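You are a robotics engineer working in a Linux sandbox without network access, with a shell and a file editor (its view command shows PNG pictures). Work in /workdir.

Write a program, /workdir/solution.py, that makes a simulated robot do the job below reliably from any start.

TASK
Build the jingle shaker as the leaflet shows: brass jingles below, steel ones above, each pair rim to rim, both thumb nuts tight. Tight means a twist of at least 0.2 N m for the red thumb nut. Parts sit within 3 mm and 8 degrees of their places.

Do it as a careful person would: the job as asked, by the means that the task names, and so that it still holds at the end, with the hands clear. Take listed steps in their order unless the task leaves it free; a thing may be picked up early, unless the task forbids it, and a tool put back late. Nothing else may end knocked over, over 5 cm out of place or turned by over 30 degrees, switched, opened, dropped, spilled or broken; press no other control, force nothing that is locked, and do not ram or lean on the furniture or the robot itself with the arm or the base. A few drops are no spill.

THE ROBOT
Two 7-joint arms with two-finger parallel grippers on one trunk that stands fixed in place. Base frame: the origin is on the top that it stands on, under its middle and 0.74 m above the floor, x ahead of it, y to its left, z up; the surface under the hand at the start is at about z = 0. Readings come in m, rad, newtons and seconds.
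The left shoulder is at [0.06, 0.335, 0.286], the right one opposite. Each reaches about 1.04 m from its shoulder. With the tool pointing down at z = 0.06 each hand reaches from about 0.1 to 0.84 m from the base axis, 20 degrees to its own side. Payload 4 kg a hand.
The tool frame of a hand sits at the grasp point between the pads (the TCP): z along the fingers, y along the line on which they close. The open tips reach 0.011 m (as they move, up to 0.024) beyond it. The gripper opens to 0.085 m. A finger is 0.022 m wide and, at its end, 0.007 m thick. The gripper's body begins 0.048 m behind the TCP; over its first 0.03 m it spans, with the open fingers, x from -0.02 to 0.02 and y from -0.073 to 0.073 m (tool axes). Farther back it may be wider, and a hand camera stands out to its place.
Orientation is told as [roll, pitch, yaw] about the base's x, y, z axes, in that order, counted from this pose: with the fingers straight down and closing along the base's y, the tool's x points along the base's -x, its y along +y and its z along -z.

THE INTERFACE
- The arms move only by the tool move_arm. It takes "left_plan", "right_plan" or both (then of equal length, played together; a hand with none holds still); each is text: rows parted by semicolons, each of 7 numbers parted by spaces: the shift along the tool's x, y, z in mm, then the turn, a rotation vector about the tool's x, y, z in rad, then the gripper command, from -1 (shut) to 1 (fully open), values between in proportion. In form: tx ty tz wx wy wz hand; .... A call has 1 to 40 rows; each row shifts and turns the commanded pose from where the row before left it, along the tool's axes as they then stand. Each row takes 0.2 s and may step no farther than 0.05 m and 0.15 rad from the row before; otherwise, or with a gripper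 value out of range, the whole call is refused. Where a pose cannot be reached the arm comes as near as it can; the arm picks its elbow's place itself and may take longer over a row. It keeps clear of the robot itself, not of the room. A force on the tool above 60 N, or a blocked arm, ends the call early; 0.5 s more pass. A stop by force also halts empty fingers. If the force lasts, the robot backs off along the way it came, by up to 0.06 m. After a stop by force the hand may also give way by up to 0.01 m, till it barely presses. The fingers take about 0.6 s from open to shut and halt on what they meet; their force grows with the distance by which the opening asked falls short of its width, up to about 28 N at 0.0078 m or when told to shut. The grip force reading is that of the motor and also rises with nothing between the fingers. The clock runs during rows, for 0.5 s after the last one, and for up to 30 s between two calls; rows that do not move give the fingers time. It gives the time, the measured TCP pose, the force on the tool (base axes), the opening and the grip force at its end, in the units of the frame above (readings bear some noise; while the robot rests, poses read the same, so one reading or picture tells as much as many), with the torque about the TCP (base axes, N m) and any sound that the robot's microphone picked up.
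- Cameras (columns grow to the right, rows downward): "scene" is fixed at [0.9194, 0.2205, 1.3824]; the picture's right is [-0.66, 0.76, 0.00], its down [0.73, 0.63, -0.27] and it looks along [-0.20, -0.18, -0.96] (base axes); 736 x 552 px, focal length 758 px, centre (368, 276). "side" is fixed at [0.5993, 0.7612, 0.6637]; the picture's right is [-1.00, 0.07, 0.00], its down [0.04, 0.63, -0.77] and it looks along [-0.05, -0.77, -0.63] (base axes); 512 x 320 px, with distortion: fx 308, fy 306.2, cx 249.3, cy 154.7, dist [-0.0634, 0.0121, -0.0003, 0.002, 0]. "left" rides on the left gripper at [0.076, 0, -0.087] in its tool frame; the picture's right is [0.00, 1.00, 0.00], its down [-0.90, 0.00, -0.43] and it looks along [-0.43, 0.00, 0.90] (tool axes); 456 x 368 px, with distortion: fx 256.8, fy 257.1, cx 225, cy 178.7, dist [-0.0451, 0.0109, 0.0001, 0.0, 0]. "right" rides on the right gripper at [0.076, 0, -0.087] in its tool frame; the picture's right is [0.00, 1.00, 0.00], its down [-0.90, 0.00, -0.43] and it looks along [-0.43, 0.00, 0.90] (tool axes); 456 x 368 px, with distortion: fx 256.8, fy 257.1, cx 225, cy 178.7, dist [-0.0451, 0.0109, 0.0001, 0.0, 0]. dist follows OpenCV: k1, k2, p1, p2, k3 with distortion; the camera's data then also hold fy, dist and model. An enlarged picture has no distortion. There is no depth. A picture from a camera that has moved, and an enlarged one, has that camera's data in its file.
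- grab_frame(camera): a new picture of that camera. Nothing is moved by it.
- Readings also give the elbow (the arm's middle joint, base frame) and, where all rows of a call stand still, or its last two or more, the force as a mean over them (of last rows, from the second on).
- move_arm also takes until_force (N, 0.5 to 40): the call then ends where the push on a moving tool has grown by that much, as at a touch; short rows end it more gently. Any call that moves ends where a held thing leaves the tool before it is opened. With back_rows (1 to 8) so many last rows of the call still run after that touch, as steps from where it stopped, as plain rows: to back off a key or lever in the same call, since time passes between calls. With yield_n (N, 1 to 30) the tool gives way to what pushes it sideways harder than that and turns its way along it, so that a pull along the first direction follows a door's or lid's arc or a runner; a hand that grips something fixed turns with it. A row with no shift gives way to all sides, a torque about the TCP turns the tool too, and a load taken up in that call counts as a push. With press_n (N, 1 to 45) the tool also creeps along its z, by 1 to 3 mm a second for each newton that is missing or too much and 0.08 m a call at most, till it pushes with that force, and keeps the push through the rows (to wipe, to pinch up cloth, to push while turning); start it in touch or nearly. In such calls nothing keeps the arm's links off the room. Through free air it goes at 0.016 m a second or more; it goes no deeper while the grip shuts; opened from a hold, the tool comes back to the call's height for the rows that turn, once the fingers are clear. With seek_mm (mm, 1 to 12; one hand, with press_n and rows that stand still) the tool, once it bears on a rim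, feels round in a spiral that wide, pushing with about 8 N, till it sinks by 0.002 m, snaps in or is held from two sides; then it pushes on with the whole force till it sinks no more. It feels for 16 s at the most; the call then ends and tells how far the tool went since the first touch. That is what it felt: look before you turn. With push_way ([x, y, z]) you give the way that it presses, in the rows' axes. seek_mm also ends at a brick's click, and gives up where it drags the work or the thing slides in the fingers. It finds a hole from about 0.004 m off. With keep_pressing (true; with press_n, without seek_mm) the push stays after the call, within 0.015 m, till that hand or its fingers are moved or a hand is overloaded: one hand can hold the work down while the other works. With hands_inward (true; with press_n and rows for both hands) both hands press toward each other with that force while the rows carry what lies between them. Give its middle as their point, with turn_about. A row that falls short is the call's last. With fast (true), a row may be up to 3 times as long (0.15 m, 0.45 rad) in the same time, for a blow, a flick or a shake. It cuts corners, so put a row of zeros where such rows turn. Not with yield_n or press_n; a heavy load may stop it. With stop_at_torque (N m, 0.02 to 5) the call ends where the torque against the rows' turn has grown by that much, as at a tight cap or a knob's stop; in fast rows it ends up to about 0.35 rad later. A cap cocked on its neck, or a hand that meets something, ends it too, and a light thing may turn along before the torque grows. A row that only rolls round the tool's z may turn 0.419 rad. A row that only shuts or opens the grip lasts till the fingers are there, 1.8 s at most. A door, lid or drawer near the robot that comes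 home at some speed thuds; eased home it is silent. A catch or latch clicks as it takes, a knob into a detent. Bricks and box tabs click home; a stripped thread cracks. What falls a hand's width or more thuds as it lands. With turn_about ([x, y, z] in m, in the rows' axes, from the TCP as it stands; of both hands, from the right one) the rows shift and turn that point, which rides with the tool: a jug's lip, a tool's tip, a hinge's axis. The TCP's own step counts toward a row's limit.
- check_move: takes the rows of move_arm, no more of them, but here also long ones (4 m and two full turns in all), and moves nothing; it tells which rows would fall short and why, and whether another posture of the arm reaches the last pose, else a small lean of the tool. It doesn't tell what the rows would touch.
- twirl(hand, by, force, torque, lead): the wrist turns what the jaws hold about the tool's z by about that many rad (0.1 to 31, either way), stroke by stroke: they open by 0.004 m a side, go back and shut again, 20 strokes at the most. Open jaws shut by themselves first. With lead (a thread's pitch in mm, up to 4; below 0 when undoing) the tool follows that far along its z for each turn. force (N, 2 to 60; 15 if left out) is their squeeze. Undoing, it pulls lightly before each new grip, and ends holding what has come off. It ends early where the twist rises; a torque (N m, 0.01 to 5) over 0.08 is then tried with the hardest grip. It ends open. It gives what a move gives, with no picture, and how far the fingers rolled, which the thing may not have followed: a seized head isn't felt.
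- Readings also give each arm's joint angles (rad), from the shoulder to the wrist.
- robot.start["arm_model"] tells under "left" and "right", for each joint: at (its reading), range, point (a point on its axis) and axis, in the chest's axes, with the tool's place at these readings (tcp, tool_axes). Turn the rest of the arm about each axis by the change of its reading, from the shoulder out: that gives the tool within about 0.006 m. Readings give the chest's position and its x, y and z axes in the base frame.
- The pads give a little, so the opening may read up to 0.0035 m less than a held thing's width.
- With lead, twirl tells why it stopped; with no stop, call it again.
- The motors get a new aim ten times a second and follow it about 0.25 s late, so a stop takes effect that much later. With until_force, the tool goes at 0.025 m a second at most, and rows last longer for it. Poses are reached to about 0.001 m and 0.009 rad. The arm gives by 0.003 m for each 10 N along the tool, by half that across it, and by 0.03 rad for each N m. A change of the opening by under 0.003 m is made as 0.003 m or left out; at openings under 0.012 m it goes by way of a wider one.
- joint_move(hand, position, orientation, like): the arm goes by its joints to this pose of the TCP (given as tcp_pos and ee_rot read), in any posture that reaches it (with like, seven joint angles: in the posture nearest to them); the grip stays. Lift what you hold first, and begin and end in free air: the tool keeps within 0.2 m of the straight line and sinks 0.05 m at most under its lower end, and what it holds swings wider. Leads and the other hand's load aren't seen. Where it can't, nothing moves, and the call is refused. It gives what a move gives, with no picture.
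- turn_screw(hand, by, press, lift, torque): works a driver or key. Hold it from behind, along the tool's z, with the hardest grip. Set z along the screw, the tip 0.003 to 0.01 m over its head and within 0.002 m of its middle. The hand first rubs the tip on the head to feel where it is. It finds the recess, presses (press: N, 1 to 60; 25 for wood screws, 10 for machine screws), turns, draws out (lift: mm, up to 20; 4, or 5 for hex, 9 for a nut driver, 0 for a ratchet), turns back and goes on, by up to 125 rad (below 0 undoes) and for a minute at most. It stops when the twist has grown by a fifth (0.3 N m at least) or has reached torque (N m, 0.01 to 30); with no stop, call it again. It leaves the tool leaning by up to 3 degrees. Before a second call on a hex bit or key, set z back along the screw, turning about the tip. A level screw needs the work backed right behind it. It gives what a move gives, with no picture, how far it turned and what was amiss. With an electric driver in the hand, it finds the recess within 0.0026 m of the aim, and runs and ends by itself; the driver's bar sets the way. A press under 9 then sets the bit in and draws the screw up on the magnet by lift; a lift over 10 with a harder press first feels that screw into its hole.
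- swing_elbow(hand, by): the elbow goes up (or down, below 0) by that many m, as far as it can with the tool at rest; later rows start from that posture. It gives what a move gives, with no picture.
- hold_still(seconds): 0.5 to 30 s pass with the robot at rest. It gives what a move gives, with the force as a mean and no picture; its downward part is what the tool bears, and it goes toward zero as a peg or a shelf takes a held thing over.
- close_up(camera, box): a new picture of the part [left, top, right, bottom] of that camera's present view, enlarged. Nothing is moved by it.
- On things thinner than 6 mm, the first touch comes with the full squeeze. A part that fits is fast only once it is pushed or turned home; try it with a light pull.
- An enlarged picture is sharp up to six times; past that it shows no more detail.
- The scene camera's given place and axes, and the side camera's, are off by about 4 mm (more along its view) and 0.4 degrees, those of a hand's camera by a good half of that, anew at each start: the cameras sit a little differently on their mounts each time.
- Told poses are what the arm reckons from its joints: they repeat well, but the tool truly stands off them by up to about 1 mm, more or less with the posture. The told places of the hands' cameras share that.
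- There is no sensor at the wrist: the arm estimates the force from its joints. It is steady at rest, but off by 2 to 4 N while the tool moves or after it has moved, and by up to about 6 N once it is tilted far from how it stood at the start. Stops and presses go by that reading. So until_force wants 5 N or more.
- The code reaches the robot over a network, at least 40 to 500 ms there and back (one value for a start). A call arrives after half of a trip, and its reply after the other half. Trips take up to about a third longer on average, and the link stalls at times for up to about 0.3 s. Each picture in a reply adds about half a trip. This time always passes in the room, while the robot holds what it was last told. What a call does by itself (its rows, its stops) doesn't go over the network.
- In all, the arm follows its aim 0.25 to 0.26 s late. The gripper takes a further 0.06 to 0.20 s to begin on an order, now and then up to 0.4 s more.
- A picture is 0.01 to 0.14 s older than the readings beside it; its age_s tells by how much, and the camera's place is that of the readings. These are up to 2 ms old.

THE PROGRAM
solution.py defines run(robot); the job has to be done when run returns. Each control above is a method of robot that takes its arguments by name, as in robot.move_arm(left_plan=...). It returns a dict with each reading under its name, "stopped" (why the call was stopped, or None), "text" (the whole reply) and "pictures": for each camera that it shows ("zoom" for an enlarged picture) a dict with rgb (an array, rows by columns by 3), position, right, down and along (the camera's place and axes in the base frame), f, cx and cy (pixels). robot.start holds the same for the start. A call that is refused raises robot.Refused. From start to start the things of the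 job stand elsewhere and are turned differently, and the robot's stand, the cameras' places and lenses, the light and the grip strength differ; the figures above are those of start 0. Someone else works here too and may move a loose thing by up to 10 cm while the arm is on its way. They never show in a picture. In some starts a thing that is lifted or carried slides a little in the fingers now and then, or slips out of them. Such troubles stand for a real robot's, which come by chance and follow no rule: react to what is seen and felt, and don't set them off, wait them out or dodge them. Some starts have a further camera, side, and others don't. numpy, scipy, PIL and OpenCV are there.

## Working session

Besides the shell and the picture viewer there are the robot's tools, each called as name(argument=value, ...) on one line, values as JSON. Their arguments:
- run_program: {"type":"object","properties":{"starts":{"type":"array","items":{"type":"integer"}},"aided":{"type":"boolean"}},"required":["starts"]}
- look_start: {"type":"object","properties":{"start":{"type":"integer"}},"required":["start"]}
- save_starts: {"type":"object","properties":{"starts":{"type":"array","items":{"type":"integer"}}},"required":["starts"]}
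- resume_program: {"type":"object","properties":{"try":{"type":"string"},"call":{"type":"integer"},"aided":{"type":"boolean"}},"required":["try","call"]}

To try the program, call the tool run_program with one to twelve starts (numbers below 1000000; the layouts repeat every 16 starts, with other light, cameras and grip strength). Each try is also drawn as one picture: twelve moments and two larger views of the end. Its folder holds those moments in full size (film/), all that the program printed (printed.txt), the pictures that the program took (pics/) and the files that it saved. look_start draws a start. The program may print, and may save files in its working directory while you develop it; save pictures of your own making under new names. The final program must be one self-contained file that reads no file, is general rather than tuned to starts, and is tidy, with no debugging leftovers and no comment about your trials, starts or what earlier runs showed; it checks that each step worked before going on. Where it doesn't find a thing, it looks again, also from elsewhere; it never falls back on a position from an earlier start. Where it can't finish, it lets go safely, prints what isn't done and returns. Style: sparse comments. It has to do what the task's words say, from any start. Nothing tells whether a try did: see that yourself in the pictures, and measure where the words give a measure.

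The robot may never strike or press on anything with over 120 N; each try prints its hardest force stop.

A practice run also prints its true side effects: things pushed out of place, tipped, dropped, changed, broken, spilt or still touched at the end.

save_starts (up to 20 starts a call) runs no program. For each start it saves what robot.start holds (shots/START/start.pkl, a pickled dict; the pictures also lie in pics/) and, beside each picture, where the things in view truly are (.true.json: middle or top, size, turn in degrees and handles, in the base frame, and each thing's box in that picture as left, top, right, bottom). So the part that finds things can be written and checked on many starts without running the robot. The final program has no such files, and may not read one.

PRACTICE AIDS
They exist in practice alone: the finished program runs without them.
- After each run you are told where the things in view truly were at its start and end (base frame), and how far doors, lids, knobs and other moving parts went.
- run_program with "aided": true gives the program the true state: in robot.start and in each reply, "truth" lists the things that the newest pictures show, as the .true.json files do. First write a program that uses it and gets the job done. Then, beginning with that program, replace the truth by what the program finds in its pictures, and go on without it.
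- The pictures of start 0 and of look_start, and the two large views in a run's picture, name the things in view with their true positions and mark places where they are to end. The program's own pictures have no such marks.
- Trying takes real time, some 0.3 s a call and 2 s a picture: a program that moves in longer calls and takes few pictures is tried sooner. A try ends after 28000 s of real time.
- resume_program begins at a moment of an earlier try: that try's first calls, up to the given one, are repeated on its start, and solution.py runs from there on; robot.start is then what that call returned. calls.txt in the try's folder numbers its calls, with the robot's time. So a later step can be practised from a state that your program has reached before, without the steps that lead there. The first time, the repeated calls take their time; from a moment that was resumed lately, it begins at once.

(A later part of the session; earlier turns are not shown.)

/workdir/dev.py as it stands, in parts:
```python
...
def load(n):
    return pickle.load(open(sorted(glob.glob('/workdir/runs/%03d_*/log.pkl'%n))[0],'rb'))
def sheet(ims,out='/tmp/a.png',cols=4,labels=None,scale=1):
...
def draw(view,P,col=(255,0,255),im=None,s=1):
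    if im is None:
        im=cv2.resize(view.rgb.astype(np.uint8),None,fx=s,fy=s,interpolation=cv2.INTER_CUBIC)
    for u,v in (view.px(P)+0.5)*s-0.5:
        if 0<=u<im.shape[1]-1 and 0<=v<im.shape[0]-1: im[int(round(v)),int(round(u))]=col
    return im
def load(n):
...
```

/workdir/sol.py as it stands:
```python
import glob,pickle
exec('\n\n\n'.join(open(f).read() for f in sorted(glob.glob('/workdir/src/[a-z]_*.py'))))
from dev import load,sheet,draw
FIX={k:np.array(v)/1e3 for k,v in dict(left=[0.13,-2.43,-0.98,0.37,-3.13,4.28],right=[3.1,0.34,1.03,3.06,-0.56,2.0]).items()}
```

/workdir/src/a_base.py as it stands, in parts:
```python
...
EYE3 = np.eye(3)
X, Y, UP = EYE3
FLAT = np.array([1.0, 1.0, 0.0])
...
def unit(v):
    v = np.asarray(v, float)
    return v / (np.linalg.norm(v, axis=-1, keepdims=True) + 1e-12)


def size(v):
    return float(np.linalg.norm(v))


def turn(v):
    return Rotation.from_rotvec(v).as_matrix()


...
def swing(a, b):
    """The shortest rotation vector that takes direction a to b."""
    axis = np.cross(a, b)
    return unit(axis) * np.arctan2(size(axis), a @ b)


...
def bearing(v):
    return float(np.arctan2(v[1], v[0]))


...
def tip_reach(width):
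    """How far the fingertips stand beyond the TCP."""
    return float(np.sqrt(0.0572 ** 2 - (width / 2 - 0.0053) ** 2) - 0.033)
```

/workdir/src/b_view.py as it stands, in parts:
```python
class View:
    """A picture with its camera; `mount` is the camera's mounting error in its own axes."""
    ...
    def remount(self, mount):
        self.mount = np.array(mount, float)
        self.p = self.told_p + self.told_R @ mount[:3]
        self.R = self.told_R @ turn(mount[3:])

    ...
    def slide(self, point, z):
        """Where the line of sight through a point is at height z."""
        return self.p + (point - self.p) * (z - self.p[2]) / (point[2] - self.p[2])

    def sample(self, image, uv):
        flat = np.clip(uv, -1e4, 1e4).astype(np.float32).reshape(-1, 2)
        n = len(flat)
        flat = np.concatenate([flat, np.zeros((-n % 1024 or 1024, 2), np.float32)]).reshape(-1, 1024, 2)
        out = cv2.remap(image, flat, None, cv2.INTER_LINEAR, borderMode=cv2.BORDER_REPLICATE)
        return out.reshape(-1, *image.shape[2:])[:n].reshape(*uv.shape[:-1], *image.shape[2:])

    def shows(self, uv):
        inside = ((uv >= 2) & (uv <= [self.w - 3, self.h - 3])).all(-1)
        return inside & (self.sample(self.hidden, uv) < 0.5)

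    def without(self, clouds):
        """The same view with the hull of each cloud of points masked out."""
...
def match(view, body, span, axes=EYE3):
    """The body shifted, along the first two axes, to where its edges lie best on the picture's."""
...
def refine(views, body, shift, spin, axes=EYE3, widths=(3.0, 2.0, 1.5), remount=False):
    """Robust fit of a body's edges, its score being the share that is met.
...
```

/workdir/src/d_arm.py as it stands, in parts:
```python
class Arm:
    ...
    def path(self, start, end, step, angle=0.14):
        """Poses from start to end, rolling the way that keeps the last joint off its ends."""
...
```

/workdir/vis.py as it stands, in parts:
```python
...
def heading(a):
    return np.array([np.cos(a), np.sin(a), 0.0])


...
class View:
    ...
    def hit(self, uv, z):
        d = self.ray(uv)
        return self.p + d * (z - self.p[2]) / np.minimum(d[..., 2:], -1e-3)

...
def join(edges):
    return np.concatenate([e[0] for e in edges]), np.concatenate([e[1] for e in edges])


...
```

View /tmp/a.png

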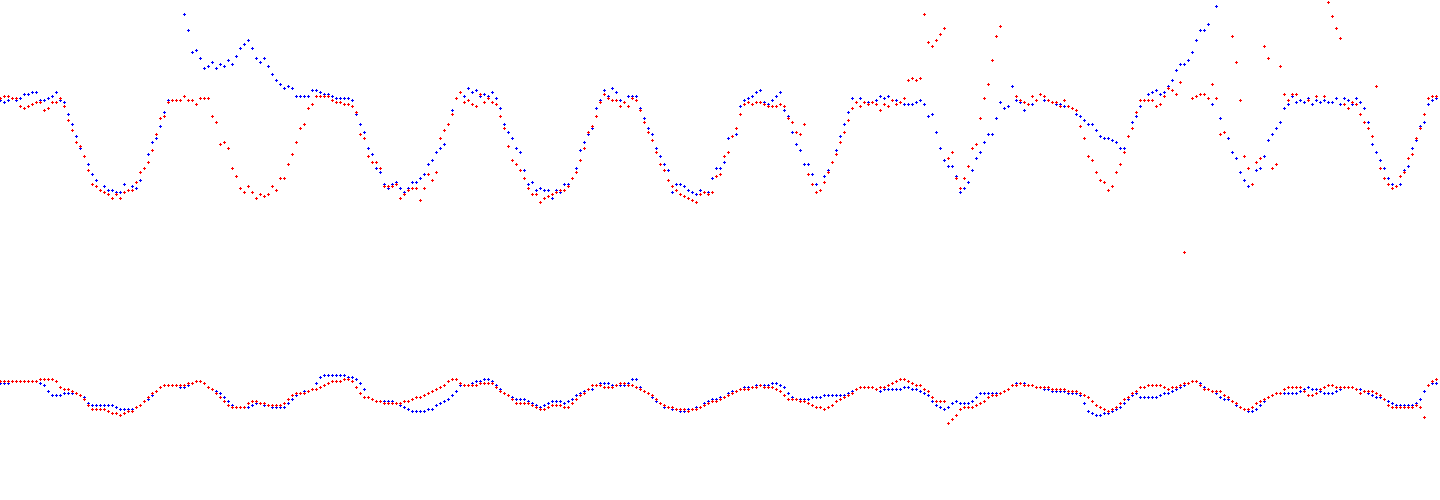

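```bash
cd /workdir && cat > src/c_shapes.py <<'EOF'
# Sizes in metres. A part's origin is the middle of its upper face (of the flange, for a jingle);
# the frame's is on the table under the middle pin, with x toward the handle.
PINS, BOLTS = (-0.056, 0.0, 0.056), (-0.108, 0.108)
PIN_TOP, BOLT_TOP, BAR_TOP, TRAY_TOP = 0.089, 0.101, 0.018, 0.009
CROWN = 0.0048


def across(v):
    return np.array([-v[1], v[0], 0.0])


def circle(centre, r, n, middle=0.0, half=np.pi):
    """Points and tangents of a level circle or arc; r may be a function of the angle."""
    def at(a):
        return centre + (r(a) if callable(r) else r) * np.hstack([np.cos(a), np.sin(a), 0 * a])
    angles = middle + half * (2 * (np.arange(n)[:, None] + 0.5) / n - 1)
    return at(angles), unit(at(angles + 1e-4) - at(angles))


def line(a, b, n):
    return a + (np.arange(n)[:, None] + 0.5) / n * (b - a), np.tile(unit(b - a), (n, 1))


def flanks(eye, top, length, r, n):
    """The two outline edges of an upright cylinder."""
    out = (eye - top) * FLAT
    s = r / max(size(out), 1.05 * r)
    sides = [top + r * (s * unit(out) + k * np.sqrt(1 - s * s) * across(unit(out))) for k in (-1, 1)]
    return [line(side, side - length * UP, n) for side in sides]


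def jingle_edges(eye, crown):
    return [circle(0 * UP, 0.022, 56), circle(0 * UP, 0.0188, 40),
            circle(crown * UP, 0.0078, 28), circle(crown * UP, 0.0029, 14)]


def barrel_edges(eye, length, r, bores):
    """Both ends of a cylinder; an end that faces the eye shows its whole rim and its bores."""
    edges = []
    for z, facing in ((0.0, eye[2] > 0.1 * size(eye)), (-length, eye[2] < -length - 0.1 * size(eye))):
        if facing:
            edges += [circle(z * UP, r, 60)] + [circle(z * UP, bore, 30) for bore in bores]
        else:
            edges.append(circle(z * UP, r, 24, bearing(eye), 1.3))
    return edges


def spacer_edges(eye):
    return barrel_edges(eye, 0.026, 0.01, [0.00425]) + flanks(eye, 0 * UP, 0.026, 0.01, 14)


def nut_edges(eye):
    return barrel_edges(eye, 0.0107, lambda a: np.minimum(0.01314 + 0.0005 * np.cos(10 * a), 0.0135),
                        [lambda a: 0.00326 + 0.00011 * np.cos(10 * a)])


def block_edges(eye, x0, x1, half, top, bottom, r, ends=(X, -X)):
    """The outline of a block whose edges are rounded with radius r."""
    edges = []
    for out in (Y, -Y, *ends):
        run, (lo, hi), off = (Y, (-half, half), max(out[0] * x0, out[0] * x1)) if out[0] else (X, (x0, x1), half)
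        heights = [top - r] if eye @ out < off else [bottom + r] if r else [bottom, top]
        for z in heights:
            core = (off - r) * out + z * UP
            normal = unit(np.cross(run, eye - core))
            edge = core + r * normal * np.sign(normal @ out)
            edges.append(line(edge + (lo + r + 0.002) * run, edge + (hi - r - 0.002) * run, int(8 + 130 * (hi - lo))))
    return edges


def rail_edges(eye):
    holes = [circle(s * X, 0.0035 if s in BOLTS else 0.0028, 16) for s in PINS + BOLTS]
    return holes + block_edges(eye, -0.125, 0.125, 0.016, 0.0, -0.01, 0.0)


def post_edges(eye, s):
    top, tip, r, taper = (BOLT_TOP, 0.002, 0.003, 0.0015) if s in BOLTS else (PIN_TOP, 0.0008, 0.002, 0.002)
    apex = s * X + top * UP
    shoulder = apex - taper * UP
    return ([circle(apex, tip, 24 if s in BOLTS else 8), circle(shoulder, r, 14, bearing(apex - eye), 1.35)]
            + flanks(eye, shoulder, 0.012, r, 8) + flanks(eye, shoulder - 0.012 * UP, 0.05, r, 10))


def frame_edges(eye):
    return (block_edges(eye, -0.125, 0.125, 0.023, BAR_TOP, 0.0, 0.003)
            + block_edges(eye, 0.125, 0.215, 0.014, BAR_TOP, 0.0, 0.007, [X])
            + [edge for s in PINS + BOLTS for edge in post_edges(eye, s)])


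def lattice(lo, hi, counts=(2, 2, 2)):
    return np.array(list(itertools.product(*(np.linspace(a, b, n) for a, b, n in zip(lo, hi, counts)))))


def balls(points, r):
    return np.column_stack([points, np.full(len(points), r)])


@dataclass
class Kind:
    edges: object
    half: tuple
    below: float
    above: float = 0.0
    grip: float = 0.0
    gap: float = 0.0


KINDS = {
    "cup": Kind(functools.partial(jingle_edges, crown=-CROWN), (0.022, 0.022), 0.0054, grip=0.0048, gap=0.012),
    "dome": Kind(functools.partial(jingle_edges, crown=CROWN), (0.022, 0.022), 0.0006, CROWN, grip=0.0048, gap=0.012),
    "spacer": Kind(spacer_edges, (0.01, 0.01), 0.026, grip=0.012, gap=0.014),
    "nut": Kind(nut_edges, (0.0135, 0.0135), 0.015, grip=0.010, gap=0.012),
    "rail": Kind(rail_edges, (0.125, 0.016), 0.01, grip=0.0095, gap=0.014),
    "frame": Kind(frame_edges, (0.125, 0.023), 0.0, BAR_TOP),
}


class Body:
    """A rigid thing and its pose; the frame's `stack` holds the parts on it, in its own axes."""

    def __init__(self, kind, p, R=EYE3, colour=None):
        self.kind, self.colour, self.score = kind, colour, 0.0
        self.p, self.R, self.stack = np.array(p, float), R, []

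    @property
    def shape(self):
        return KINDS[self.kind]

    @property
    def tilt(self):
        return size(swing(UP, self.R[:, 2]))

    @property
    def middle(self):
        return self.world(UP * (self.shape.above - self.shape.below) / 2)

    def placed(self, p=None, R=None, score=None):
        body = copy.copy(self)
        body.p, body.R = self.p if p is None else p, self.R if R is None else R
        body.score = self.score if score is None else score
        return body

    def carried(self, p, R):
        """This body's pose in the base frame, given that it is told in the axes at p, R."""
        return self.placed(p + R @ self.p, R @ self.R)

    def within(self, p, R):
        return self.placed((self.p - p) @ R, R.T @ self.R)

    def world(self, points):
        return self.p + points @ self.R.T

    def bounds(self):
        return np.r_[-np.array(self.shape.half), -self.shape.below], np.r_[self.shape.half, self.shape.above]

    def hull(self, margin=0.0):
        lo, hi = self.bounds()
        if self.kind in ("rail", "frame"):
            return self.world(lattice(lo - margin, hi + margin, (12, 2, 2)))
        return self.world(np.vstack([circle(z * UP, hi[0] + margin, 16)[0] for z in (lo[2] - margin, hi[2] + margin)]))

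    def edges(self, eye):
        eye = (eye - self.p) @ self.R
        points, tangents = (np.concatenate(each) for each in zip(*self.shape.edges(eye)))
        seen = np.ones(len(points), bool)
        for part in self.stack:
            near, far = np.sort([(part.p + corner - points) / (eye - points + 1e-12) for corner in part.bounds()], 0)
            seen &= np.maximum(near.max(1), 0) > far.min(1)
        return self.world(points[seen]), tangents[seen] @ self.R.T

    def spheres(self):
        """Spheres that fill the body, as rows of centre and radius."""
        if self.kind == "frame":
            local = np.vstack([balls(lattice([-0.116, -0.014, 0.009], [0.116, 0.014, 0.009], (24, 3, 1)), 0.009),
                               balls(lattice([0.13, -0.005, 0.009], [0.206, 0.005, 0.009], (9, 2, 1)), 0.009)]
                              + [balls(line(s * X + BAR_TOP * UP, s * X + top * UP, 14)[0], 0.003)
                                 for posts, top in ((PINS, PIN_TOP), (BOLTS, BOLT_TOP)) for s in posts]
                              + [part.spheres() for part in self.stack])
        elif self.kind == "rail":
            local = balls(lattice([-0.12, -0.011, -0.005], [0.12, 0.011, -0.005], (25, 3, 1)), 0.005)
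        elif self.kind == "spacer":
            local = balls(lattice(-0.019 * UP, -0.007 * UP, (1, 1, 3)), 0.0105)
        elif self.kind == "nut":
            local = balls(circle(-0.006 * UP, 0.0075, 8)[0], 0.0065)
        else:
            local = balls(np.vstack([circle(0 * UP, 0.02, 16)[0], circle(0 * UP, 0.009, 6)[0]]), 0.002)
        return np.column_stack([self.world(local[:, :3]), local[:, 3]])


def hand_boxes(width):
    """Low and high corners of boxes round the hand, in tool axes; the fingers come first."""
    y, tip = width / 2, tip_reach(width)
    finger = np.array([[[-0.011, y, tip - 0.038], [0.011, y + 0.008, tip]],
                       [[-0.009, y + 0.007, tip - 0.03], [0.009, y + 0.014, tip - 0.013]],
                       [[-0.009, y + 0.003, tip - 0.044], [0.009, y + 0.024, tip - 0.028]],
                       [[-0.02, y + 0.003, tip - 0.06], [0.02, y + 0.033, tip - 0.042]]])
    other = np.sort(finger * [1, -1, 1], axis=1)
    return np.vstack([finger, other, [[[-0.02, -0.07, -0.085], [0.02, 0.07, -0.048]],
                                      [[-0.038, -0.045, -0.16], [0.038, 0.045, -0.078]],
                                      [[-0.046, -0.046, -0.35], [0.046, 0.046, -0.16]],
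                                      [[0.03, -0.024, -0.135], [0.112, 0.024, -0.076]],
                                      [[0.03, -0.048, -0.19], [0.085, 0.048, -0.145]]]])
EOF
cat > /tmp/t.py <<'EOF'
import sys,time; sys.path.insert(0,'/workdir')
from sol import *
L=load(5)
ims=[]
for h,idx in (('left',range(28)),('right',range(48,64))):
    V=[View(L[i]) for i in idx if L[i]['zoom']!=1 and not L[i]['tag'].startswith('pin')]
    F=Body('frame',[0.500,-0.020,0],turn(UP*np.radians(-33)))
    t=time.time()
    m=max((match(V[0],F.placed(R=turn(UP*a)@F.R),0.015) for a in np.arange(-6,7)*0.012),key=lambda b:b.score); print(m.p,np.degrees(bearing(m.R[:,0])),m.score,time.time()-t)
    # per view-group matches
    f=refine(V[::3],m,[0.004,0.004,1e-6],[1e-6,1e-6,0.02],widths=(12,8,5,3,2),remount=True); print(f.p,f.score,V[0].mount*1000)
    for v in V: v.remount(V[0].mount)
    f=refine(V,f,[0.002,0.002,1e-6],[1e-6,1e-6,0.01],widths=(6,4,3,2,1.5),remount=True); print(f.p,np.degrees(bearing(f.R[:,0])),f.score,V[0].mount*1000,FIX[h]*1000,time.time()-t)
    print([round(refine([v],f,1e-6,1e-6,widths=(1.5,)).score,2) for v in V])
    ims+=[draw(v,f.edges(v.p)[0]) for v in V[:6]]
sheet(ims,cols=4)
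EOF
python /tmp/t.py
```

```text
[ 0.4968 -0.0221  0.    ] -33.687549354156985 0.49650993350969286 0.18229293823242188
[ 0.4959 -0.0242 -0.    ] 0.851937354042492 [-0.2729 -1.8539 -0.9125  2.6279 -0.5144  0.7337]
[ 0.4959 -0.0241 -0.    ] -33.89232772696567 0.7913641966478351 [-0.0005 -2.2478 -0.9749  1.0733 -2.6964  4.5522] [ 0.13 -2.43 -0.98  0.37 -3.13  4.28] 0.4561336040496826
[0.81, 0.76, 0.3, 0.86, 0.73, 0.88, 0.83, 0.6, 0.66, 0.87, 0.88, 0.59]
[ 0.4936 -0.0254  0.    ] -33.687549354156985 0.5104357594282043 0.14464664459228516
[ 0.4956 -0.0235 -0.    ] 0.8285812198605603 [2.6158 0.7166 1.0089 4.6612 1.8719 0.2897]
[ 0.4956 -0.0236 -0.    ] -33.80252991109739 0.7873005958015616 [ 3.087   0.2952  0.937   2.7131 -0.4695  1.856 ] [ 3.1   0.34  1.03  3.06 -0.56  2.  ] 0.41478753089904785
[0.86, 0.86, 0.59, 0.79, 0.88, 0.81, 0.83, 0.78, 0.63, 0.81, 0.35, 0.81]
```

View /tmp/a.png

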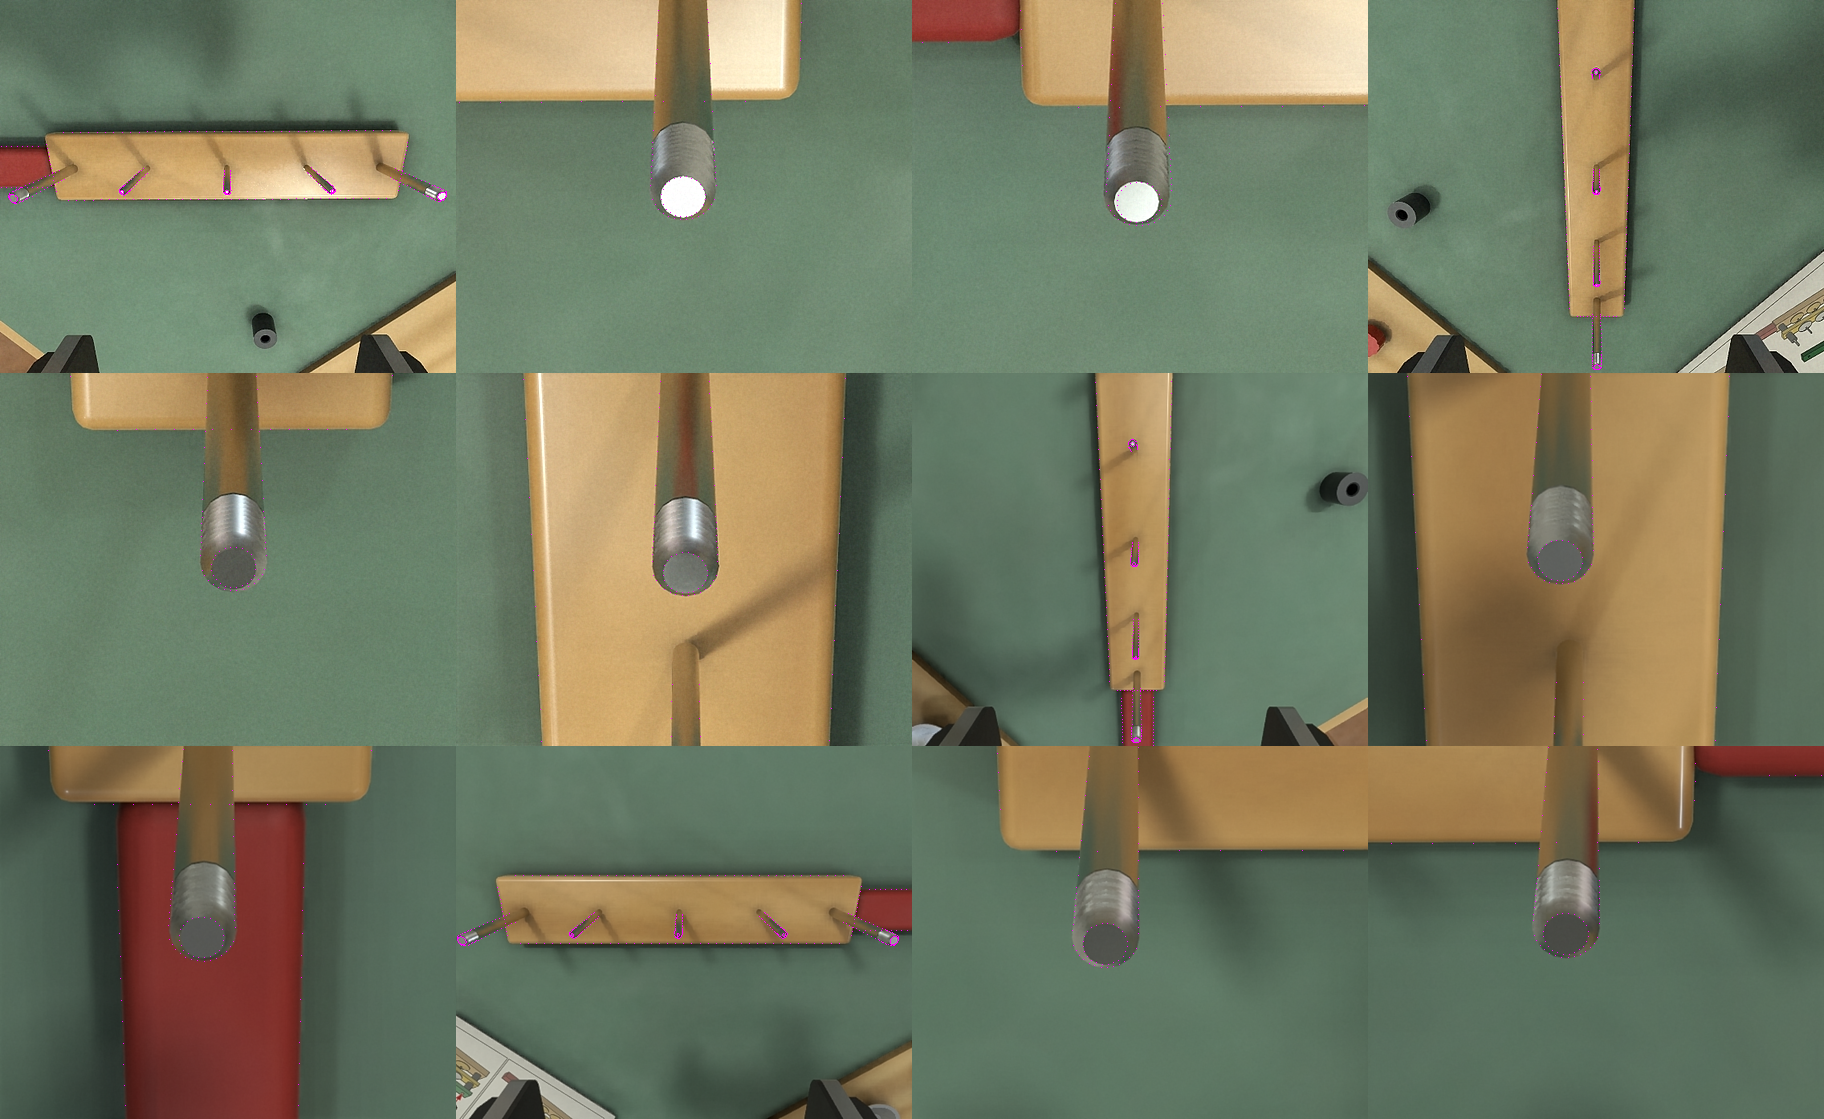

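```bash
cd /workdir && cat > src/e_locate.py <<'EOF'
COLOUR_KINDS = {"brass": ("cup", "dome"), "steel": ("cup", "dome"), "black": ("spacer",), "red": ("nut",),
                "yellow": ("rail",), "green": ("rail",)}
ON_TABLE = dict(shift=[0.002, 0.002, 1e-6], spin=[1e-6, 1e-6, 0.01])


def best(bodies):
    return max(bodies, key=lambda body: body.score)


def guesses(view, rough, leaning):
    """Poses in which a part may rest on the line of sight to its rough place."""
    for kind in COLOUR_KINDS[rough.colour]:
        if kind == "rail":
            leans = [a * X for a in (-0.4, 0.4)] + [a * Y for a in (-0.15, -0.07, 0.07, 0.15)] if leaning else [0 * X]
            turns = [rough.R @ turn(UP * a) @ turn(lean) for a in np.arange(-7, 8) * 0.012 for lean in leans]
        else:
            leans = [a * heading(b) for a in (0.25, 0.5) for b in np.arange(8) * np.pi / 4] if leaning else [0 * X]
            if kind == ("nut" if leaning else "spacer"):
                leans += [np.pi / 2 * heading(b) for b in np.arange(16) * np.pi / 16]
            turns = [turn(lean) @ turn(UP * a) for lean in leans for a in ((0, 0.21, 0.42) if kind == "nut" else (0,))]
        for R, floor in itertools.product(turns, (0.0, TRAY_TOP) + (() if kind in ("nut", "spacer") else (0.021,))):
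            body = Body(kind, 0 * UP, R, rough.colour)
            height = floor + body.middle[2] - body.hull()[:, 2].min()
            yield body.placed(view.slide(rough.middle, height) - body.middle)


def fit_part(views, part):
    spin = [0.1, 0.03, 0.02] if part.kind == "rail" else [0.08, 0.08, 0.2 * (part.kind == "nut")]
    return refine(views, part, 0.002, spin, part.R, (5.0, 3.0, 2.0, 1.5))


def locate(view, rough, span):
    """The pose of the part that shows near a rough place."""
    found = []
    for leaning in (False, True):
        matches = sorted((match(view, body, span) for body in guesses(view, rough, leaning)), key=lambda m: -m.score)
        found += [fit_part([view], body) for body in matches[:5]]
        if best(found).score > 0.6:
            break
    return best(found)
EOF
cat > /tmp/t.py <<'EOF'
import sys,time; sys.path.insert(0,'/workdir')
from sol import *
from vis import View as V0
L=load(5); ims=[]; lab=[]
def test(p,hand,colour,c,yaw=0,span=0.012):
    v=View(p,FIX[hand])
    if c is None: c=V0(p,FIX[hand]).hit(np.array([228,184.]),0.02)
    r=Body(COLOUR_KINDS[colour][0],c,turn(UP*yaw),colour); r=r.placed(2*r.p-r.middle)
    t=time.time(); b=locate(v,r,span)
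    print(colour,b.kind,b.p*1000,'tilt %.1f score %.2f t %.1f'%(np.degrees(b.tilt),b.score,time.time()-t))
    im=draw(v,b.edges(v.p)[0]); ims.append(im); lab.append('%s %.2f'%(b.kind,b.score)); return b
for i in (28,38): test(L[i],'left','black',[0.552,0.105,0.015])
for i in (35,45): test(L[i],'left','black',[0.625,0.26,0.02])
for i in (29,39): test(L[i],'left','red',[0.49,0.22,0.02])
for i in (30,40): test(L[i],'left','red',None,span=0.03)
for i in (31,41): test(L[i],'left','black',None,span=0.03)
for i in (37,47): test(L[i],'left','yellow',[0.51,0.30,0.025],np.radians(9))
for i in (37,47): test(L[i],'left','green',[0.495,0.385,0.025],np.radians(4))
L=load(6)
for i in (0,6,18,24): test(L[i],'right','brass',None)
L=load(10)
for i in (1,13): test(L[i],'right','steel',None)
sheet(ims,cols=5,labels=lab,scale=0.85)
EOF
python /tmp/t.py
```

```text
black spacer [547.1485 110.194   25.8235] tilt 0.1 score 0.95 t 0.3
black spacer [547.268  110.4014  25.8696] tilt 0.1 score 0.88 t 0.3
black spacer [622.0457 263.8434  34.8505] tilt 0.0 score 0.97 t 0.2
black spacer [622.4315 264.3492  34.2833] tilt 0.1 score 0.91 t 0.3
red nut [485.9409 224.965   24.3932] tilt 0.7 score 0.82 t 0.1
red nut [485.4584 225.3051  23.4624] tilt 0.8 score 0.84 t 0.1
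red nut [348.125  215.7072  17.4444] tilt 16.4 score 0.85 t 0.1
red nut [347.9136 215.2049  18.009 ] tilt 16.8 score 0.80 t 0.1
black spacer [703.6402 307.8616   9.6056] tilt 90.0 score 0.93 t 0.3
black spacer [703.691  307.9539   8.6479] tilt 89.1 score 0.88 t 0.3
yellow rail [506.6203 307.8038  32.1953] tilt 0.8 score 0.85 t 0.2
yellow rail [506.589  307.9885  31.0671] tilt 1.4 score 0.84 t 0.2
green rail [498.8524 375.3653  31.2198] tilt 0.2 score 0.89 t 0.2
green rail [498.8957 376.042   30.3616] tilt 0.5 score 0.89 t 0.2
brass cup [ 689.8418 -264.8761   27.1377] tilt 0.8 score 0.86 t 0.1
brass cup [ 692.9149 -340.8218   26.8914] tilt 0.7 score 0.84 t 0.1
brass dome [ 613.3742 -268.1029   19.9108] tilt 0.4 score 0.82 t 0.1
brass dome [ 616.4888 -343.8263   19.7269] tilt 0.4 score 0.82 t 0.1
steel dome [ 360.5486 -198.8576    1.5422] tilt 0.1 score 0.85 t 0.1
steel cup [ 360.7057 -100.0087    5.7037] tilt 0.1 score 0.93 t 0.1
```

View /tmp/a.png

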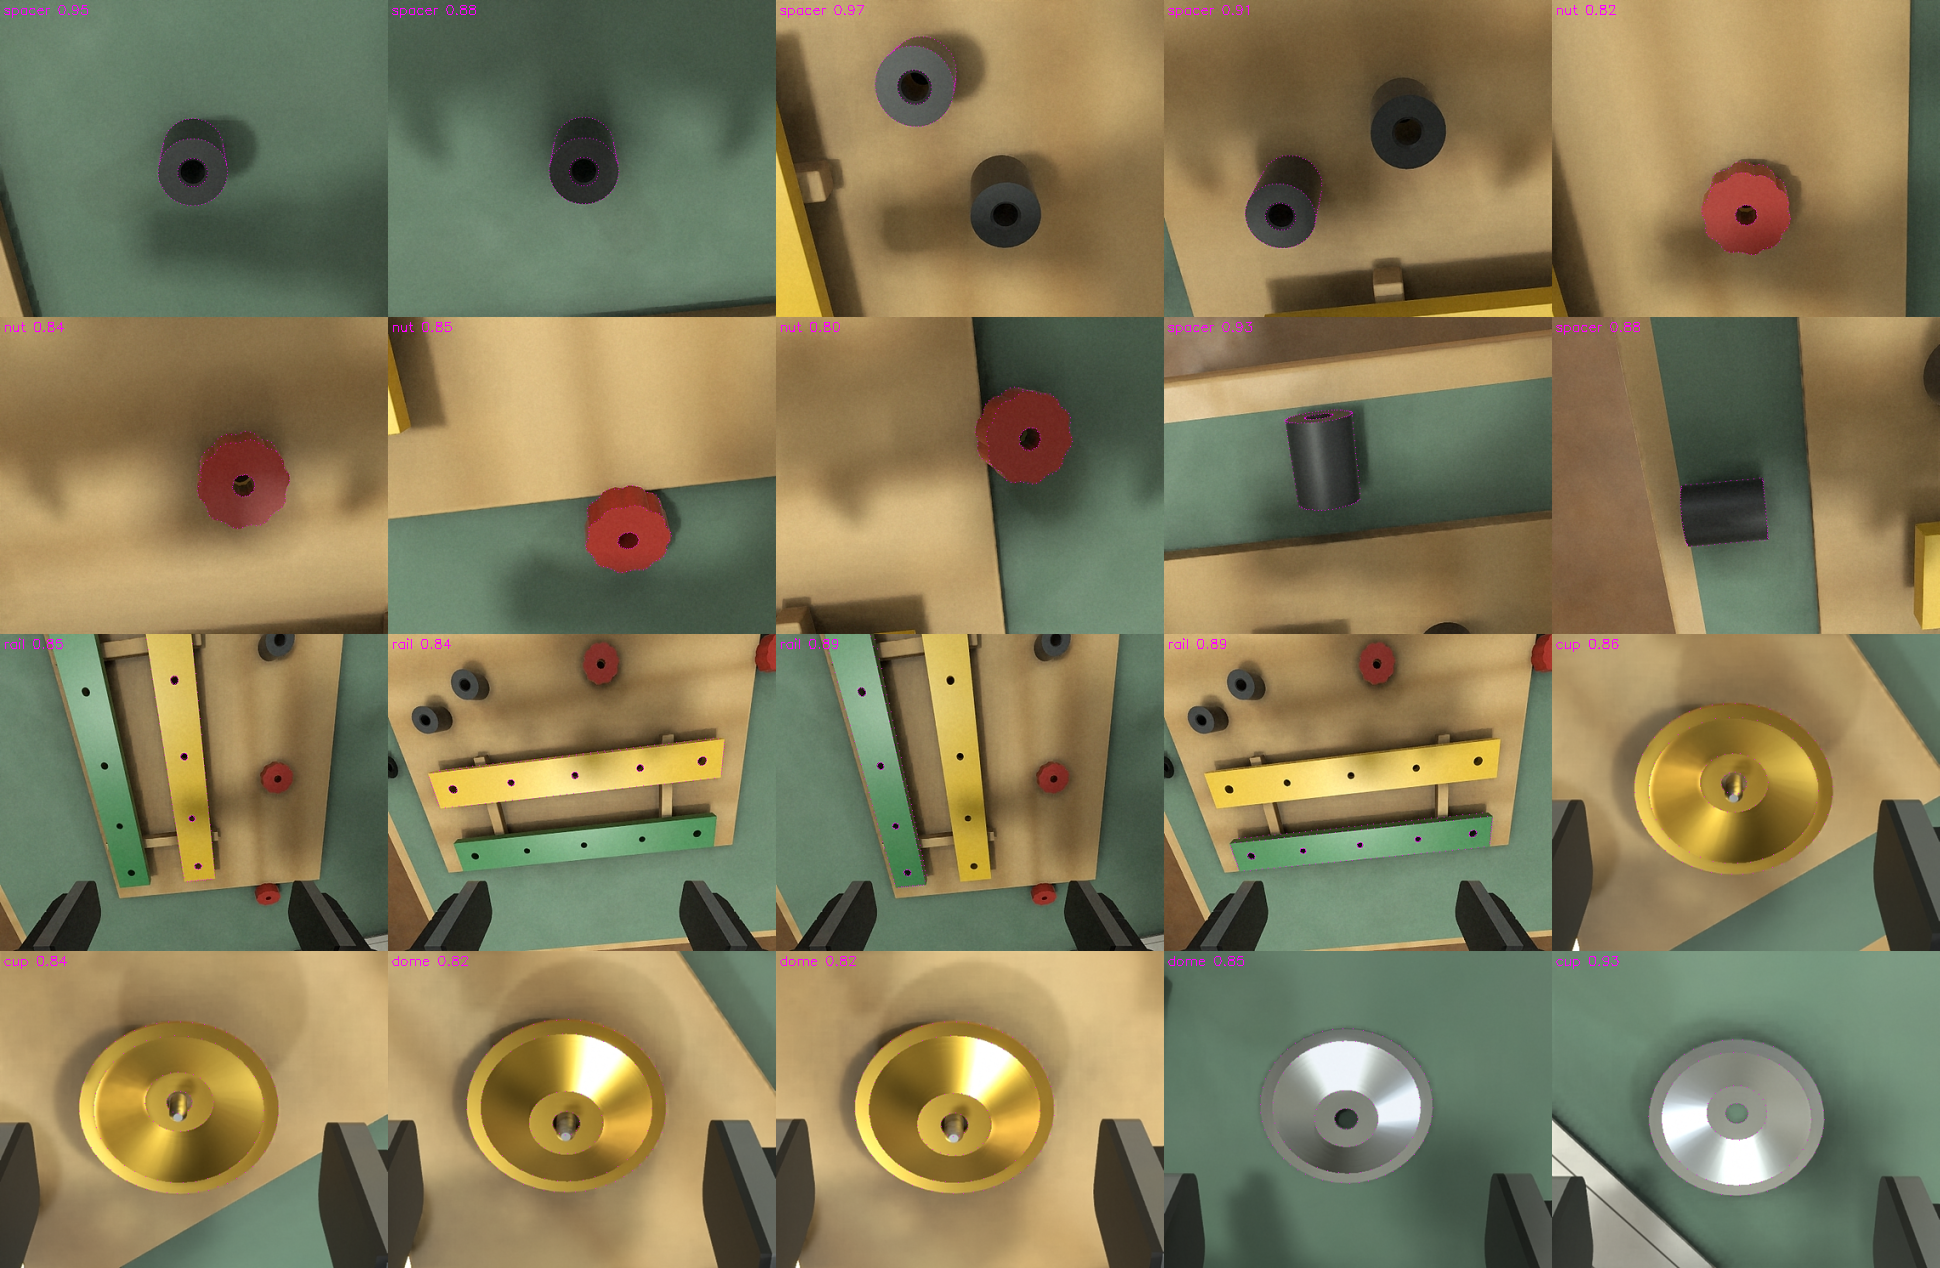

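```bash
cd /workdir && cat > src/f_survey.py <<'EOF'
CELL = 0.0025
GRID = np.stack(np.meshgrid(np.arange(-0.1, 1.0, CELL), np.arange(-0.75, 0.75, CELL), indexing="ij"), -1)
LEAFLET = np.array([[0.0, 0.0, 0.0], [-0.17, 0.0, 0.27], [-0.17, 0.0, 0.0]])


def colour_maps(view):
    """Which pixels have which colour, after balancing on the green table."""
    rgb = cv2.GaussianBlur(view.rgb, (0, 0), 0.7)
    r, g, b = np.moveaxis(np.log(rgb + 4), -1, 0)
    table = (g - r > 0.08) & (g - r < 0.33) & (g - b > -0.1) & (g - b < 0.3) & (g > 4)
    if table.mean() > 0.03:
        cast = [np.median((g - r)[table]) - 0.2, 0.0, np.median((g - b)[table]) - 0.125]
        rgb = rgb * np.exp(np.array(cast) + np.log(140) - np.median(g[table])).astype(np.float32)
    h, s, v = cv2.split(cv2.cvtColor(rgb, cv2.COLOR_RGB2HSV))
    return {"red": ((h < 14) | (h > 335)) & (s > 0.25) & (v > 40),
            "wood": (h >= 14) & (h < 50) & (s > 0.17),
            "brass": (h > 36) & (h < 70) & (s > 0.56),
            "yellow": (h > 42) & (h < 70) & (s > 0.25),
            "green": (h > 100) & (h < 165) & (s > 0.3) & (v > 60),
            "table": (h > 100) & (h < 190) & (s > 0.1) & (s < 0.36),
            "black": (v < 110) & (s < 0.14) | (v < 60) & (s < 0.4) | (v < 110) & (h > 185) & (h < 300),
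            "steel": (v >= 95) & ((s < 0.12) | (s < 0.3) & (h > 185) & (h < 300)),
            "white": (v > 120) & (s < 0.22) & ((h < 100) | (h > 190) | (s < 0.08))}


def stencil(reach, yaw):
    ticks = np.arange(-int(reach / CELL), int(reach / CELL) + 1) * CELL
    x, y = np.meshgrid(ticks, ticks, indexing="ij")
    return x * np.cos(yaw) + y * np.sin(yaw), y * np.cos(yaw) - x * np.sin(yaw)


def slab(x, y, x0, x1, half):
    return (x > x0) & (x < x1) & (np.abs(y) < half)


class Plan:
    """A view's colours laid out on the table, where templates are tried."""

    def __init__(self, view, maps=None, z=0.02):
        self.view, self.z = view, z
        self.uv = view.px(np.dstack([GRID, np.full(GRID.shape[:2], z)]))
        self.seen = view.shows(self.uv).astype(np.float32)
        self.maps = {name: view.sample(m.astype(np.float32), self.uv) for name, m in colour_maps(view).items()}

    def share(self, colour, region, seen):
        """For each cell, how much of the region round it has a colour; what isn't seen counts a little against."""
        kernel = region.astype(np.float32) / region.sum()
        return (cv2.filter2D(colour * seen, -1, kernel, borderType=cv2.BORDER_CONSTANT)
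                / (0.15 + 0.85 * cv2.filter2D(seen, -1, kernel, borderType=cv2.BORDER_CONSTANT)))

    def seen_without(self, clouds):
        return self.view.without(clouds).shows(self.uv).astype(np.float32)

    def best_pose(self, score, yaws, allowed=1.0):
        top = (-1.0, None, None)
        for yaw in yaws:
            scores = score(yaw) * allowed
            cell = np.unravel_index(scores.argmax(), scores.shape)
            if scores[cell] > top[0]:
                top = float(scores[cell]), np.r_[GRID[cell], self.z], yaw
        return top

    def search(self, score, period, allowed):
        yaw = self.best_pose(score, np.arange(0, period, 0.12), allowed)[2]
        return self.best_pose(score, yaw + np.arange(-3, 4) * 0.025, allowed)

    def leaflet(self, towards):
        """The score, middle and facing of the leaflet's lower edge."""
        white, table = self.maps["white"], self.maps["table"]

        def score(yaw):
            x, y = stencil(0.26, yaw)
            facing = (towards[:2] - GRID) @ heading(yaw)[:2] > 0.6 * np.linalg.norm(towards[:2] - GRID, axis=-1)
            return facing * (self.share(white - table, slab(x, y, -0.04, 0, 0.21), self.seen)
                             + self.share(table - white, slab(x, y, -0.04, 0.03, 0.24) & ~slab(x, y, -1, 0, 0.21),
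                                          self.seen)) / 2
        return self.search(score, 2 * np.pi, 1.0)

    def frame(self, allowed):
        red, table = self.maps["red"], self.maps["table"]

        def score(yaw):
            x, y = stencil(0.23, yaw)
            return (self.share(red, slab(x, y, 0.13, 0.212, 0.012), self.seen)
                    - self.share(red, slab(x, y, 0.1, 0.23, 0.03) & ~slab(x, y, 0.125, 0.218, 0.018), self.seen)
                    + self.share(1 - table - red, slab(x, y, -0.123, 0.123, 0.021), self.seen)
                    - self.share(1 - table, slab(x, y, -0.14, 0.22, 0.04) & ~slab(x, y, -0.128, 1, 0.027), self.seen) / 2) / 2
        value, p, yaw = self.search(score, 2 * np.pi, allowed)
        return Body("frame", p * FLAT, turn(UP * yaw)).placed(score=value)

    def rails(self, colour, allowed, clouds):
        paint, seen = self.maps[colour], self.seen_without(clouds)

        def score(yaw):
            x, y = stencil(0.145, yaw)
            return (self.share(paint, slab(x, y, -0.124, 0.124, 0.015), seen)
                    - self.share(paint, slab(x, y, -0.14, 0.14, 0.03) & ~slab(x, y, -0.13, 0.13, 0.02), seen))
        value, p, yaw = self.search(score, np.pi, allowed)
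        return [Body("rail", p + 0.005 * UP, turn(UP * yaw), colour).placed(score=value)] if value > 0.4 else []

    def discs(self, colour, allowed, clouds):
        part = Body(COLOUR_KINDS[colour][0], 0 * UP, EYE3, colour)
        r, paint, seen = part.shape.half[0], self.maps[colour], self.seen_without(clouds)
        d = np.hypot(*stencil(0.04, 0))
        scores = allowed * (self.share(paint, d < r, seen) - self.share(paint, (d > r + 0.008) & (d < r + 0.016), seen))
        scores, found = cv2.GaussianBlur(scores.astype(np.float32), (0, 0), 1.0), []
        while scores.max() > 0.3 and len(found) < 10:
            cell = np.unravel_index(scores.argmax(), scores.shape)
            found.append(part.placed(np.r_[GRID[cell], self.z] - part.middle, score=float(scores[cell])))
            scores[np.linalg.norm(GRID - GRID[cell], axis=-1) < 1.9 * r] = 0
        return found

    def table(self):
        """The cells within the hull of the table's green."""
        green = ndimage.binary_opening(self.maps["table"] * self.seen > 0.5, iterations=3)
        labels, count = ndimage.label(green)
        areas = np.bincount(labels.ravel())
        cells = np.argwhere(green & (areas[labels] > 0.1 * areas[1:].max())) if count else np.zeros((1, 2))
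        return cv2.fillConvexPoly(np.zeros(green.shape, np.uint8), cv2.convexHull(cells[:, ::-1].astype(np.int32)), 1) > 0
EOF
cat > /tmp/s.py <<'EOF'
import sys,time,json; sys.path.insert(0,'/workdir')
from sol import *
class R: pass
def arm_clouds(a):
    out=[a.p+lattice(lo-0.008,hi+0.008,(3,3,3))@a.R.T for lo,hi in hand_boxes(a.width)]
    cube=lattice([-0.05]*3,[0.05]*3)
    J=[a.shoulder*FLAT,a.shoulder,a.elbow,a.p-a.WRIST*a.R[:,2]]
    return out+[np.vstack([p+cube,q+cube]) for p,q in zip(J,J[1:])]
ims=[]
cam=sys.argv[1]
for s in eval(sys.argv[2]):
    r=R(); r.start=pickle.load(open('shots/%d/start.pkl'%s,'rb')); arms=[Arm(r,n) for n in ('left','right')]
    t=time.time()
    v=View(r.start['pictures'][cam]).without([c for a in arms for c in arm_clouds(a)])
    P=Plan(v); T=ndimage.binary_dilation(P.table(),iterations=4)
    F=P.frame(T); t1=time.time()-t
    ls,lp,ly=P.leaflet(F.p)
    card=np.vstack([lp*FLAT+(LEAFLET+k*0.22*Y)@turn(UP*ly).T for k in (-1,1)])
    found=[]
    for c in ('yellow','green'): found+=P.rails(c,T,[card])
    rails=[b.hull(0.003) for b in found]
    handle=F.world(lattice([0.12,-0.018,0],[0.22,0.018,0.018]))
    for c in ('brass','steel','black','red'): found+=P.discs(c,T,[card]+(rails if c=='brass' else [])+([handle] if c=='red' else []))
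    tr=[x for x in json.load(open('shots/%d/pics/000_scene.true.json'%s))['things'] if 'frame' in x['name'] or 'shaker' in x['name']]
    print(s,'frame %.2f'%F.score,np.round((F.world(0.045*X)-tr[0]['centre'])[:2]*1000) if tr else '','leaf %.2f'%ls,lp[:2],round(ly,2),'t %.1f %.1f'%(t1,time.time()-t),' | '.join(c+' '+' '.join('%d'%(100*b.score) for b in found if b.colour==c) for c in COLOUR_KINDS))
    im=(v.rgb*(1-0.5*v.hidden[...,None])).astype(np.uint8)
    COL=dict(red=(255,0,0),yellow=(255,128,0),green=(0,255,0),black=(0,0,255),steel=(0,255,255),brass=(255,0,255))
    for cl,c in [(b.hull(0.003),COL[b.colour]) for b in found]+[(F.hull(),(255,255,255)),(card,(255,0,0))]:
        cv2.polylines(im,[cv2.convexHull(v.px(cl).astype(np.int32))],True,c,1)
    ims.append(im)
sheet(ims[:9],cols=3,scale=0.9 if cam=='scene' else 1.2)
if ims[9:]: sheet(ims[9:18],'/tmp/b.png',cols=3,scale=0.9 if cam=='scene' else 1.2)
EOF
python /tmp/s.py scene "list(range(16))+[16,18,26,28,42,1002,50010]"
```

```text
0 frame 0.98 [2. 1.] leaf 0.76 [0.2925 0.0525] 0.26 t 3.1 7.6 brass 75 72 68 66 65 64 | steel 83 82 81 78 77 74 | black 91 89 69 65 50 49 48 43 40 38 | red 84 78 | yellow 99 | green 70
1 frame 0.98 [4. 6.] leaf 0.87 [0.29  0.005] 0.0 t 3.3 7.5 brass 83 82 80 78 75 71 | steel 83 83 78 75 75 75 | black 88 86 80 60 52 47 46 45 43 41 | red 86 85 | yellow 97 | green 90
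2 frame 0.99 [ 5. -1.] leaf 0.86 [ 0.31  -0.035] 0.12 t 3.0 7.2 brass 72 70 70 70 68 68 | steel 85 85 83 81 79 74 | black 83 65 58 57 55 52 47 38 31 | red 81 75 | yellow 80 | green 53
3 frame 0.99 [9. 0.] leaf 0.82 [0.2725 0.0325] 6.19 t 3.0 7.3 brass 77 75 74 72 72 70 | steel 89 78 63 | black 89 64 62 60 59 45 43 43 36 33 | red 81 | yellow 90 | green 49
4 frame 0.99 [-8. -6.] leaf 0.85 [ 0.31   -0.0675] 0.17 t 3.0 7.5 brass 75 72 72 71 71 68 | steel 86 85 84 83 82 78 | black 88 81 61 51 46 44 33 31 | red 89 81 | yellow 99 | green 76
5 frame 0.91 [ 6. -0.] leaf 0.83 [0.29   0.0275] 6.22 t 3.1 7.5 brass 75 73 72 71 70 68 | steel 83 83 82 80 80 72 | black 88 84 61 55 54 52 51 49 47 45 | red 82 82 | yellow 99 | green 74
6 frame 0.99 [-8. -4.] leaf 0.86 [ 0.2675 -0.0675] 6.14 t 3.1 7.7 brass 79 78 78 77 77 74 | steel 85 84 84 84 82 77 | black 55 45 43 40 39 39 32 30 | red 85 83 | yellow 91 | green 50
7 frame 0.99 [2. 3.] leaf 0.84 [ 0.2975 -0.02  ] 0.12 t 3.2 7.8 brass 83 81 74 74 69 69 | steel 81 78 76 74 73 71 | black 91 84 77 72 63 54 53 51 51 45 | red 82 81 | yellow 99 | green 70
8 frame 0.99 [ 2. -1.] leaf 0.83 [0.2975 0.005 ] 6.22 t 3.2 7.5 brass 76 74 72 71 71 70 | steel 82 81 80 77 73 70 | black 92 88 59 58 58 55 53 51 46 41 | red 83 81 | yellow 99 | green 63
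9 frame 0.99 [ 6. -6.] leaf 0.85 [0.275  0.0325] 6.22 t 3.0 7.3 brass 74 71 71 70 69 69 | steel 85 85 83 80 77 77 | black 70 54 53 53 50 40 32 | red 84 84 | yellow 93 | green 82
10 frame 0.97 [8. 3.] leaf 0.55 [ 0.2725 -0.1175] 1.08 t 3.1 7.4 brass 85 77 73 73 72 70 | steel 90 88 87 87 87 86 61 | black 94 88 51 45 39 38 37 36 36 35 | red 87 82 | yellow 93 | green 84
11 frame 0.99 [-6.  3.] leaf 0.88 [ 0.28   -0.0575] 6.24 t 3.1 7.7 brass 80 76 73 66 65 65 | steel 84 81 75 74 73 73 | black 95 89 76 70 60 58 56 55 49 48 | red 86 83 | yellow 99 | green 72
12 frame 0.99 [1. 2.] leaf 0.71 [ 0.2775 -0.0175] -0.02 t 3.2 7.7 brass 75 75 70 70 70 68 | steel 72 72 71 69 68 67 | black 89 88 86 82 81 68 66 58 54 49 | red 83 73 | yellow 99 | green 86
13 frame 0.96 [4. 8.] leaf 0.82 [ 0.28   -0.0025] 0.05 t 3.1 7.5 brass 82 82 81 78 71 70 | steel 81 76 75 74 73 70 | black 89 88 82 81 59 51 49 49 49 47 | red 83 82 | yellow 98 | green 72
14 frame 0.99 [ 0. -1.] leaf 0.90 [ 0.29   -0.0225] 0.05 t 3.3 7.9 brass 67 66 65 65 65 62 | steel 84 84 83 80 75 73 | black 94 88 65 63 62 57 56 46 34 30 | red 83 80 | yellow 99 | green 83
15 frame 0.98 [12.  5.] leaf 0.82 [ 0.2825 -0.0175] 0.0 t 3.5 8.2 brass 74 69 65 64 64 64 | steel 85 84 84 83 82 75 | black 71 68 65 61 58 51 50 47 42 41 | red 80 79 | yellow 85 | green 52
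16 frame 0.99 [-3.  4.] leaf 0.87 [0.285  0.0575] 0.26 t 3.2 7.6 brass 81 78 76 73 73 71 | steel 84 83 83 83 80 79 | black 89 80 47 46 41 40 34 32 30 | red 81 | yellow 97 | green 73
18 frame 0.98 [ -6. -10.] leaf 0.88 [ 0.2975 -0.0475] 0.14 t 3.0 7.4 brass 73 72 71 70 70 68 | steel 85 84 81 81 77 75 | black 88 79 78 74 57 54 53 51 43 38 | red 83 73 | yellow 99 | green 90
26 frame 0.99 [3. 0.] leaf 0.88 [ 0.2725 -0.12  ] 1.08 t 3.0 7.4 brass 76 75 72 72 71 70 | steel 85 83 83 83 82 82 51 38 | black 69 56 55 55 50 47 47 44 43 41 | red 86 77 | yellow 99 | green 41
28 frame 0.96 [-7. -3.] leaf 0.80 [ 0.27   -0.0525] 0.0 t 3.1 7.5 brass 78 73 72 69 69 68 | steel 88 87 87 87 78 74 52 | black 90 77 59 55 51 46 44 43 40 37 | red 84 78 | yellow 90 | green 64
42 frame 0.98 [-4.  5.] leaf 0.87 [ 0.2625 -0.1075] 1.08 t 3.1 7.5 brass 89 85 79 78 78 77 | steel 85 84 83 82 76 74 | black 92 91 77 43 41 | red  | yellow 74 | green 78
1002 frame 0.97 [ 8. -2.] leaf 0.90 [ 0.2775 -0.1175] 1.08 t 3.0 7.3 brass 82 76 72 72 70 67 | steel 87 86 85 83 82 80 72 30 30 | black 93 92 77 68 64 46 44 42 38 37 | red 89 | yellow  | green 
50010 frame 0.87 [14.  4.] leaf 0.90 [ 0.2875 -0.1125] 1.08 t 3.0 7.3 brass 67 65 64 64 64 62 | steel 83 82 82 81 80 75 | black 73 70 59 39 38 37 | red  | yellow 72 | green 59
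```

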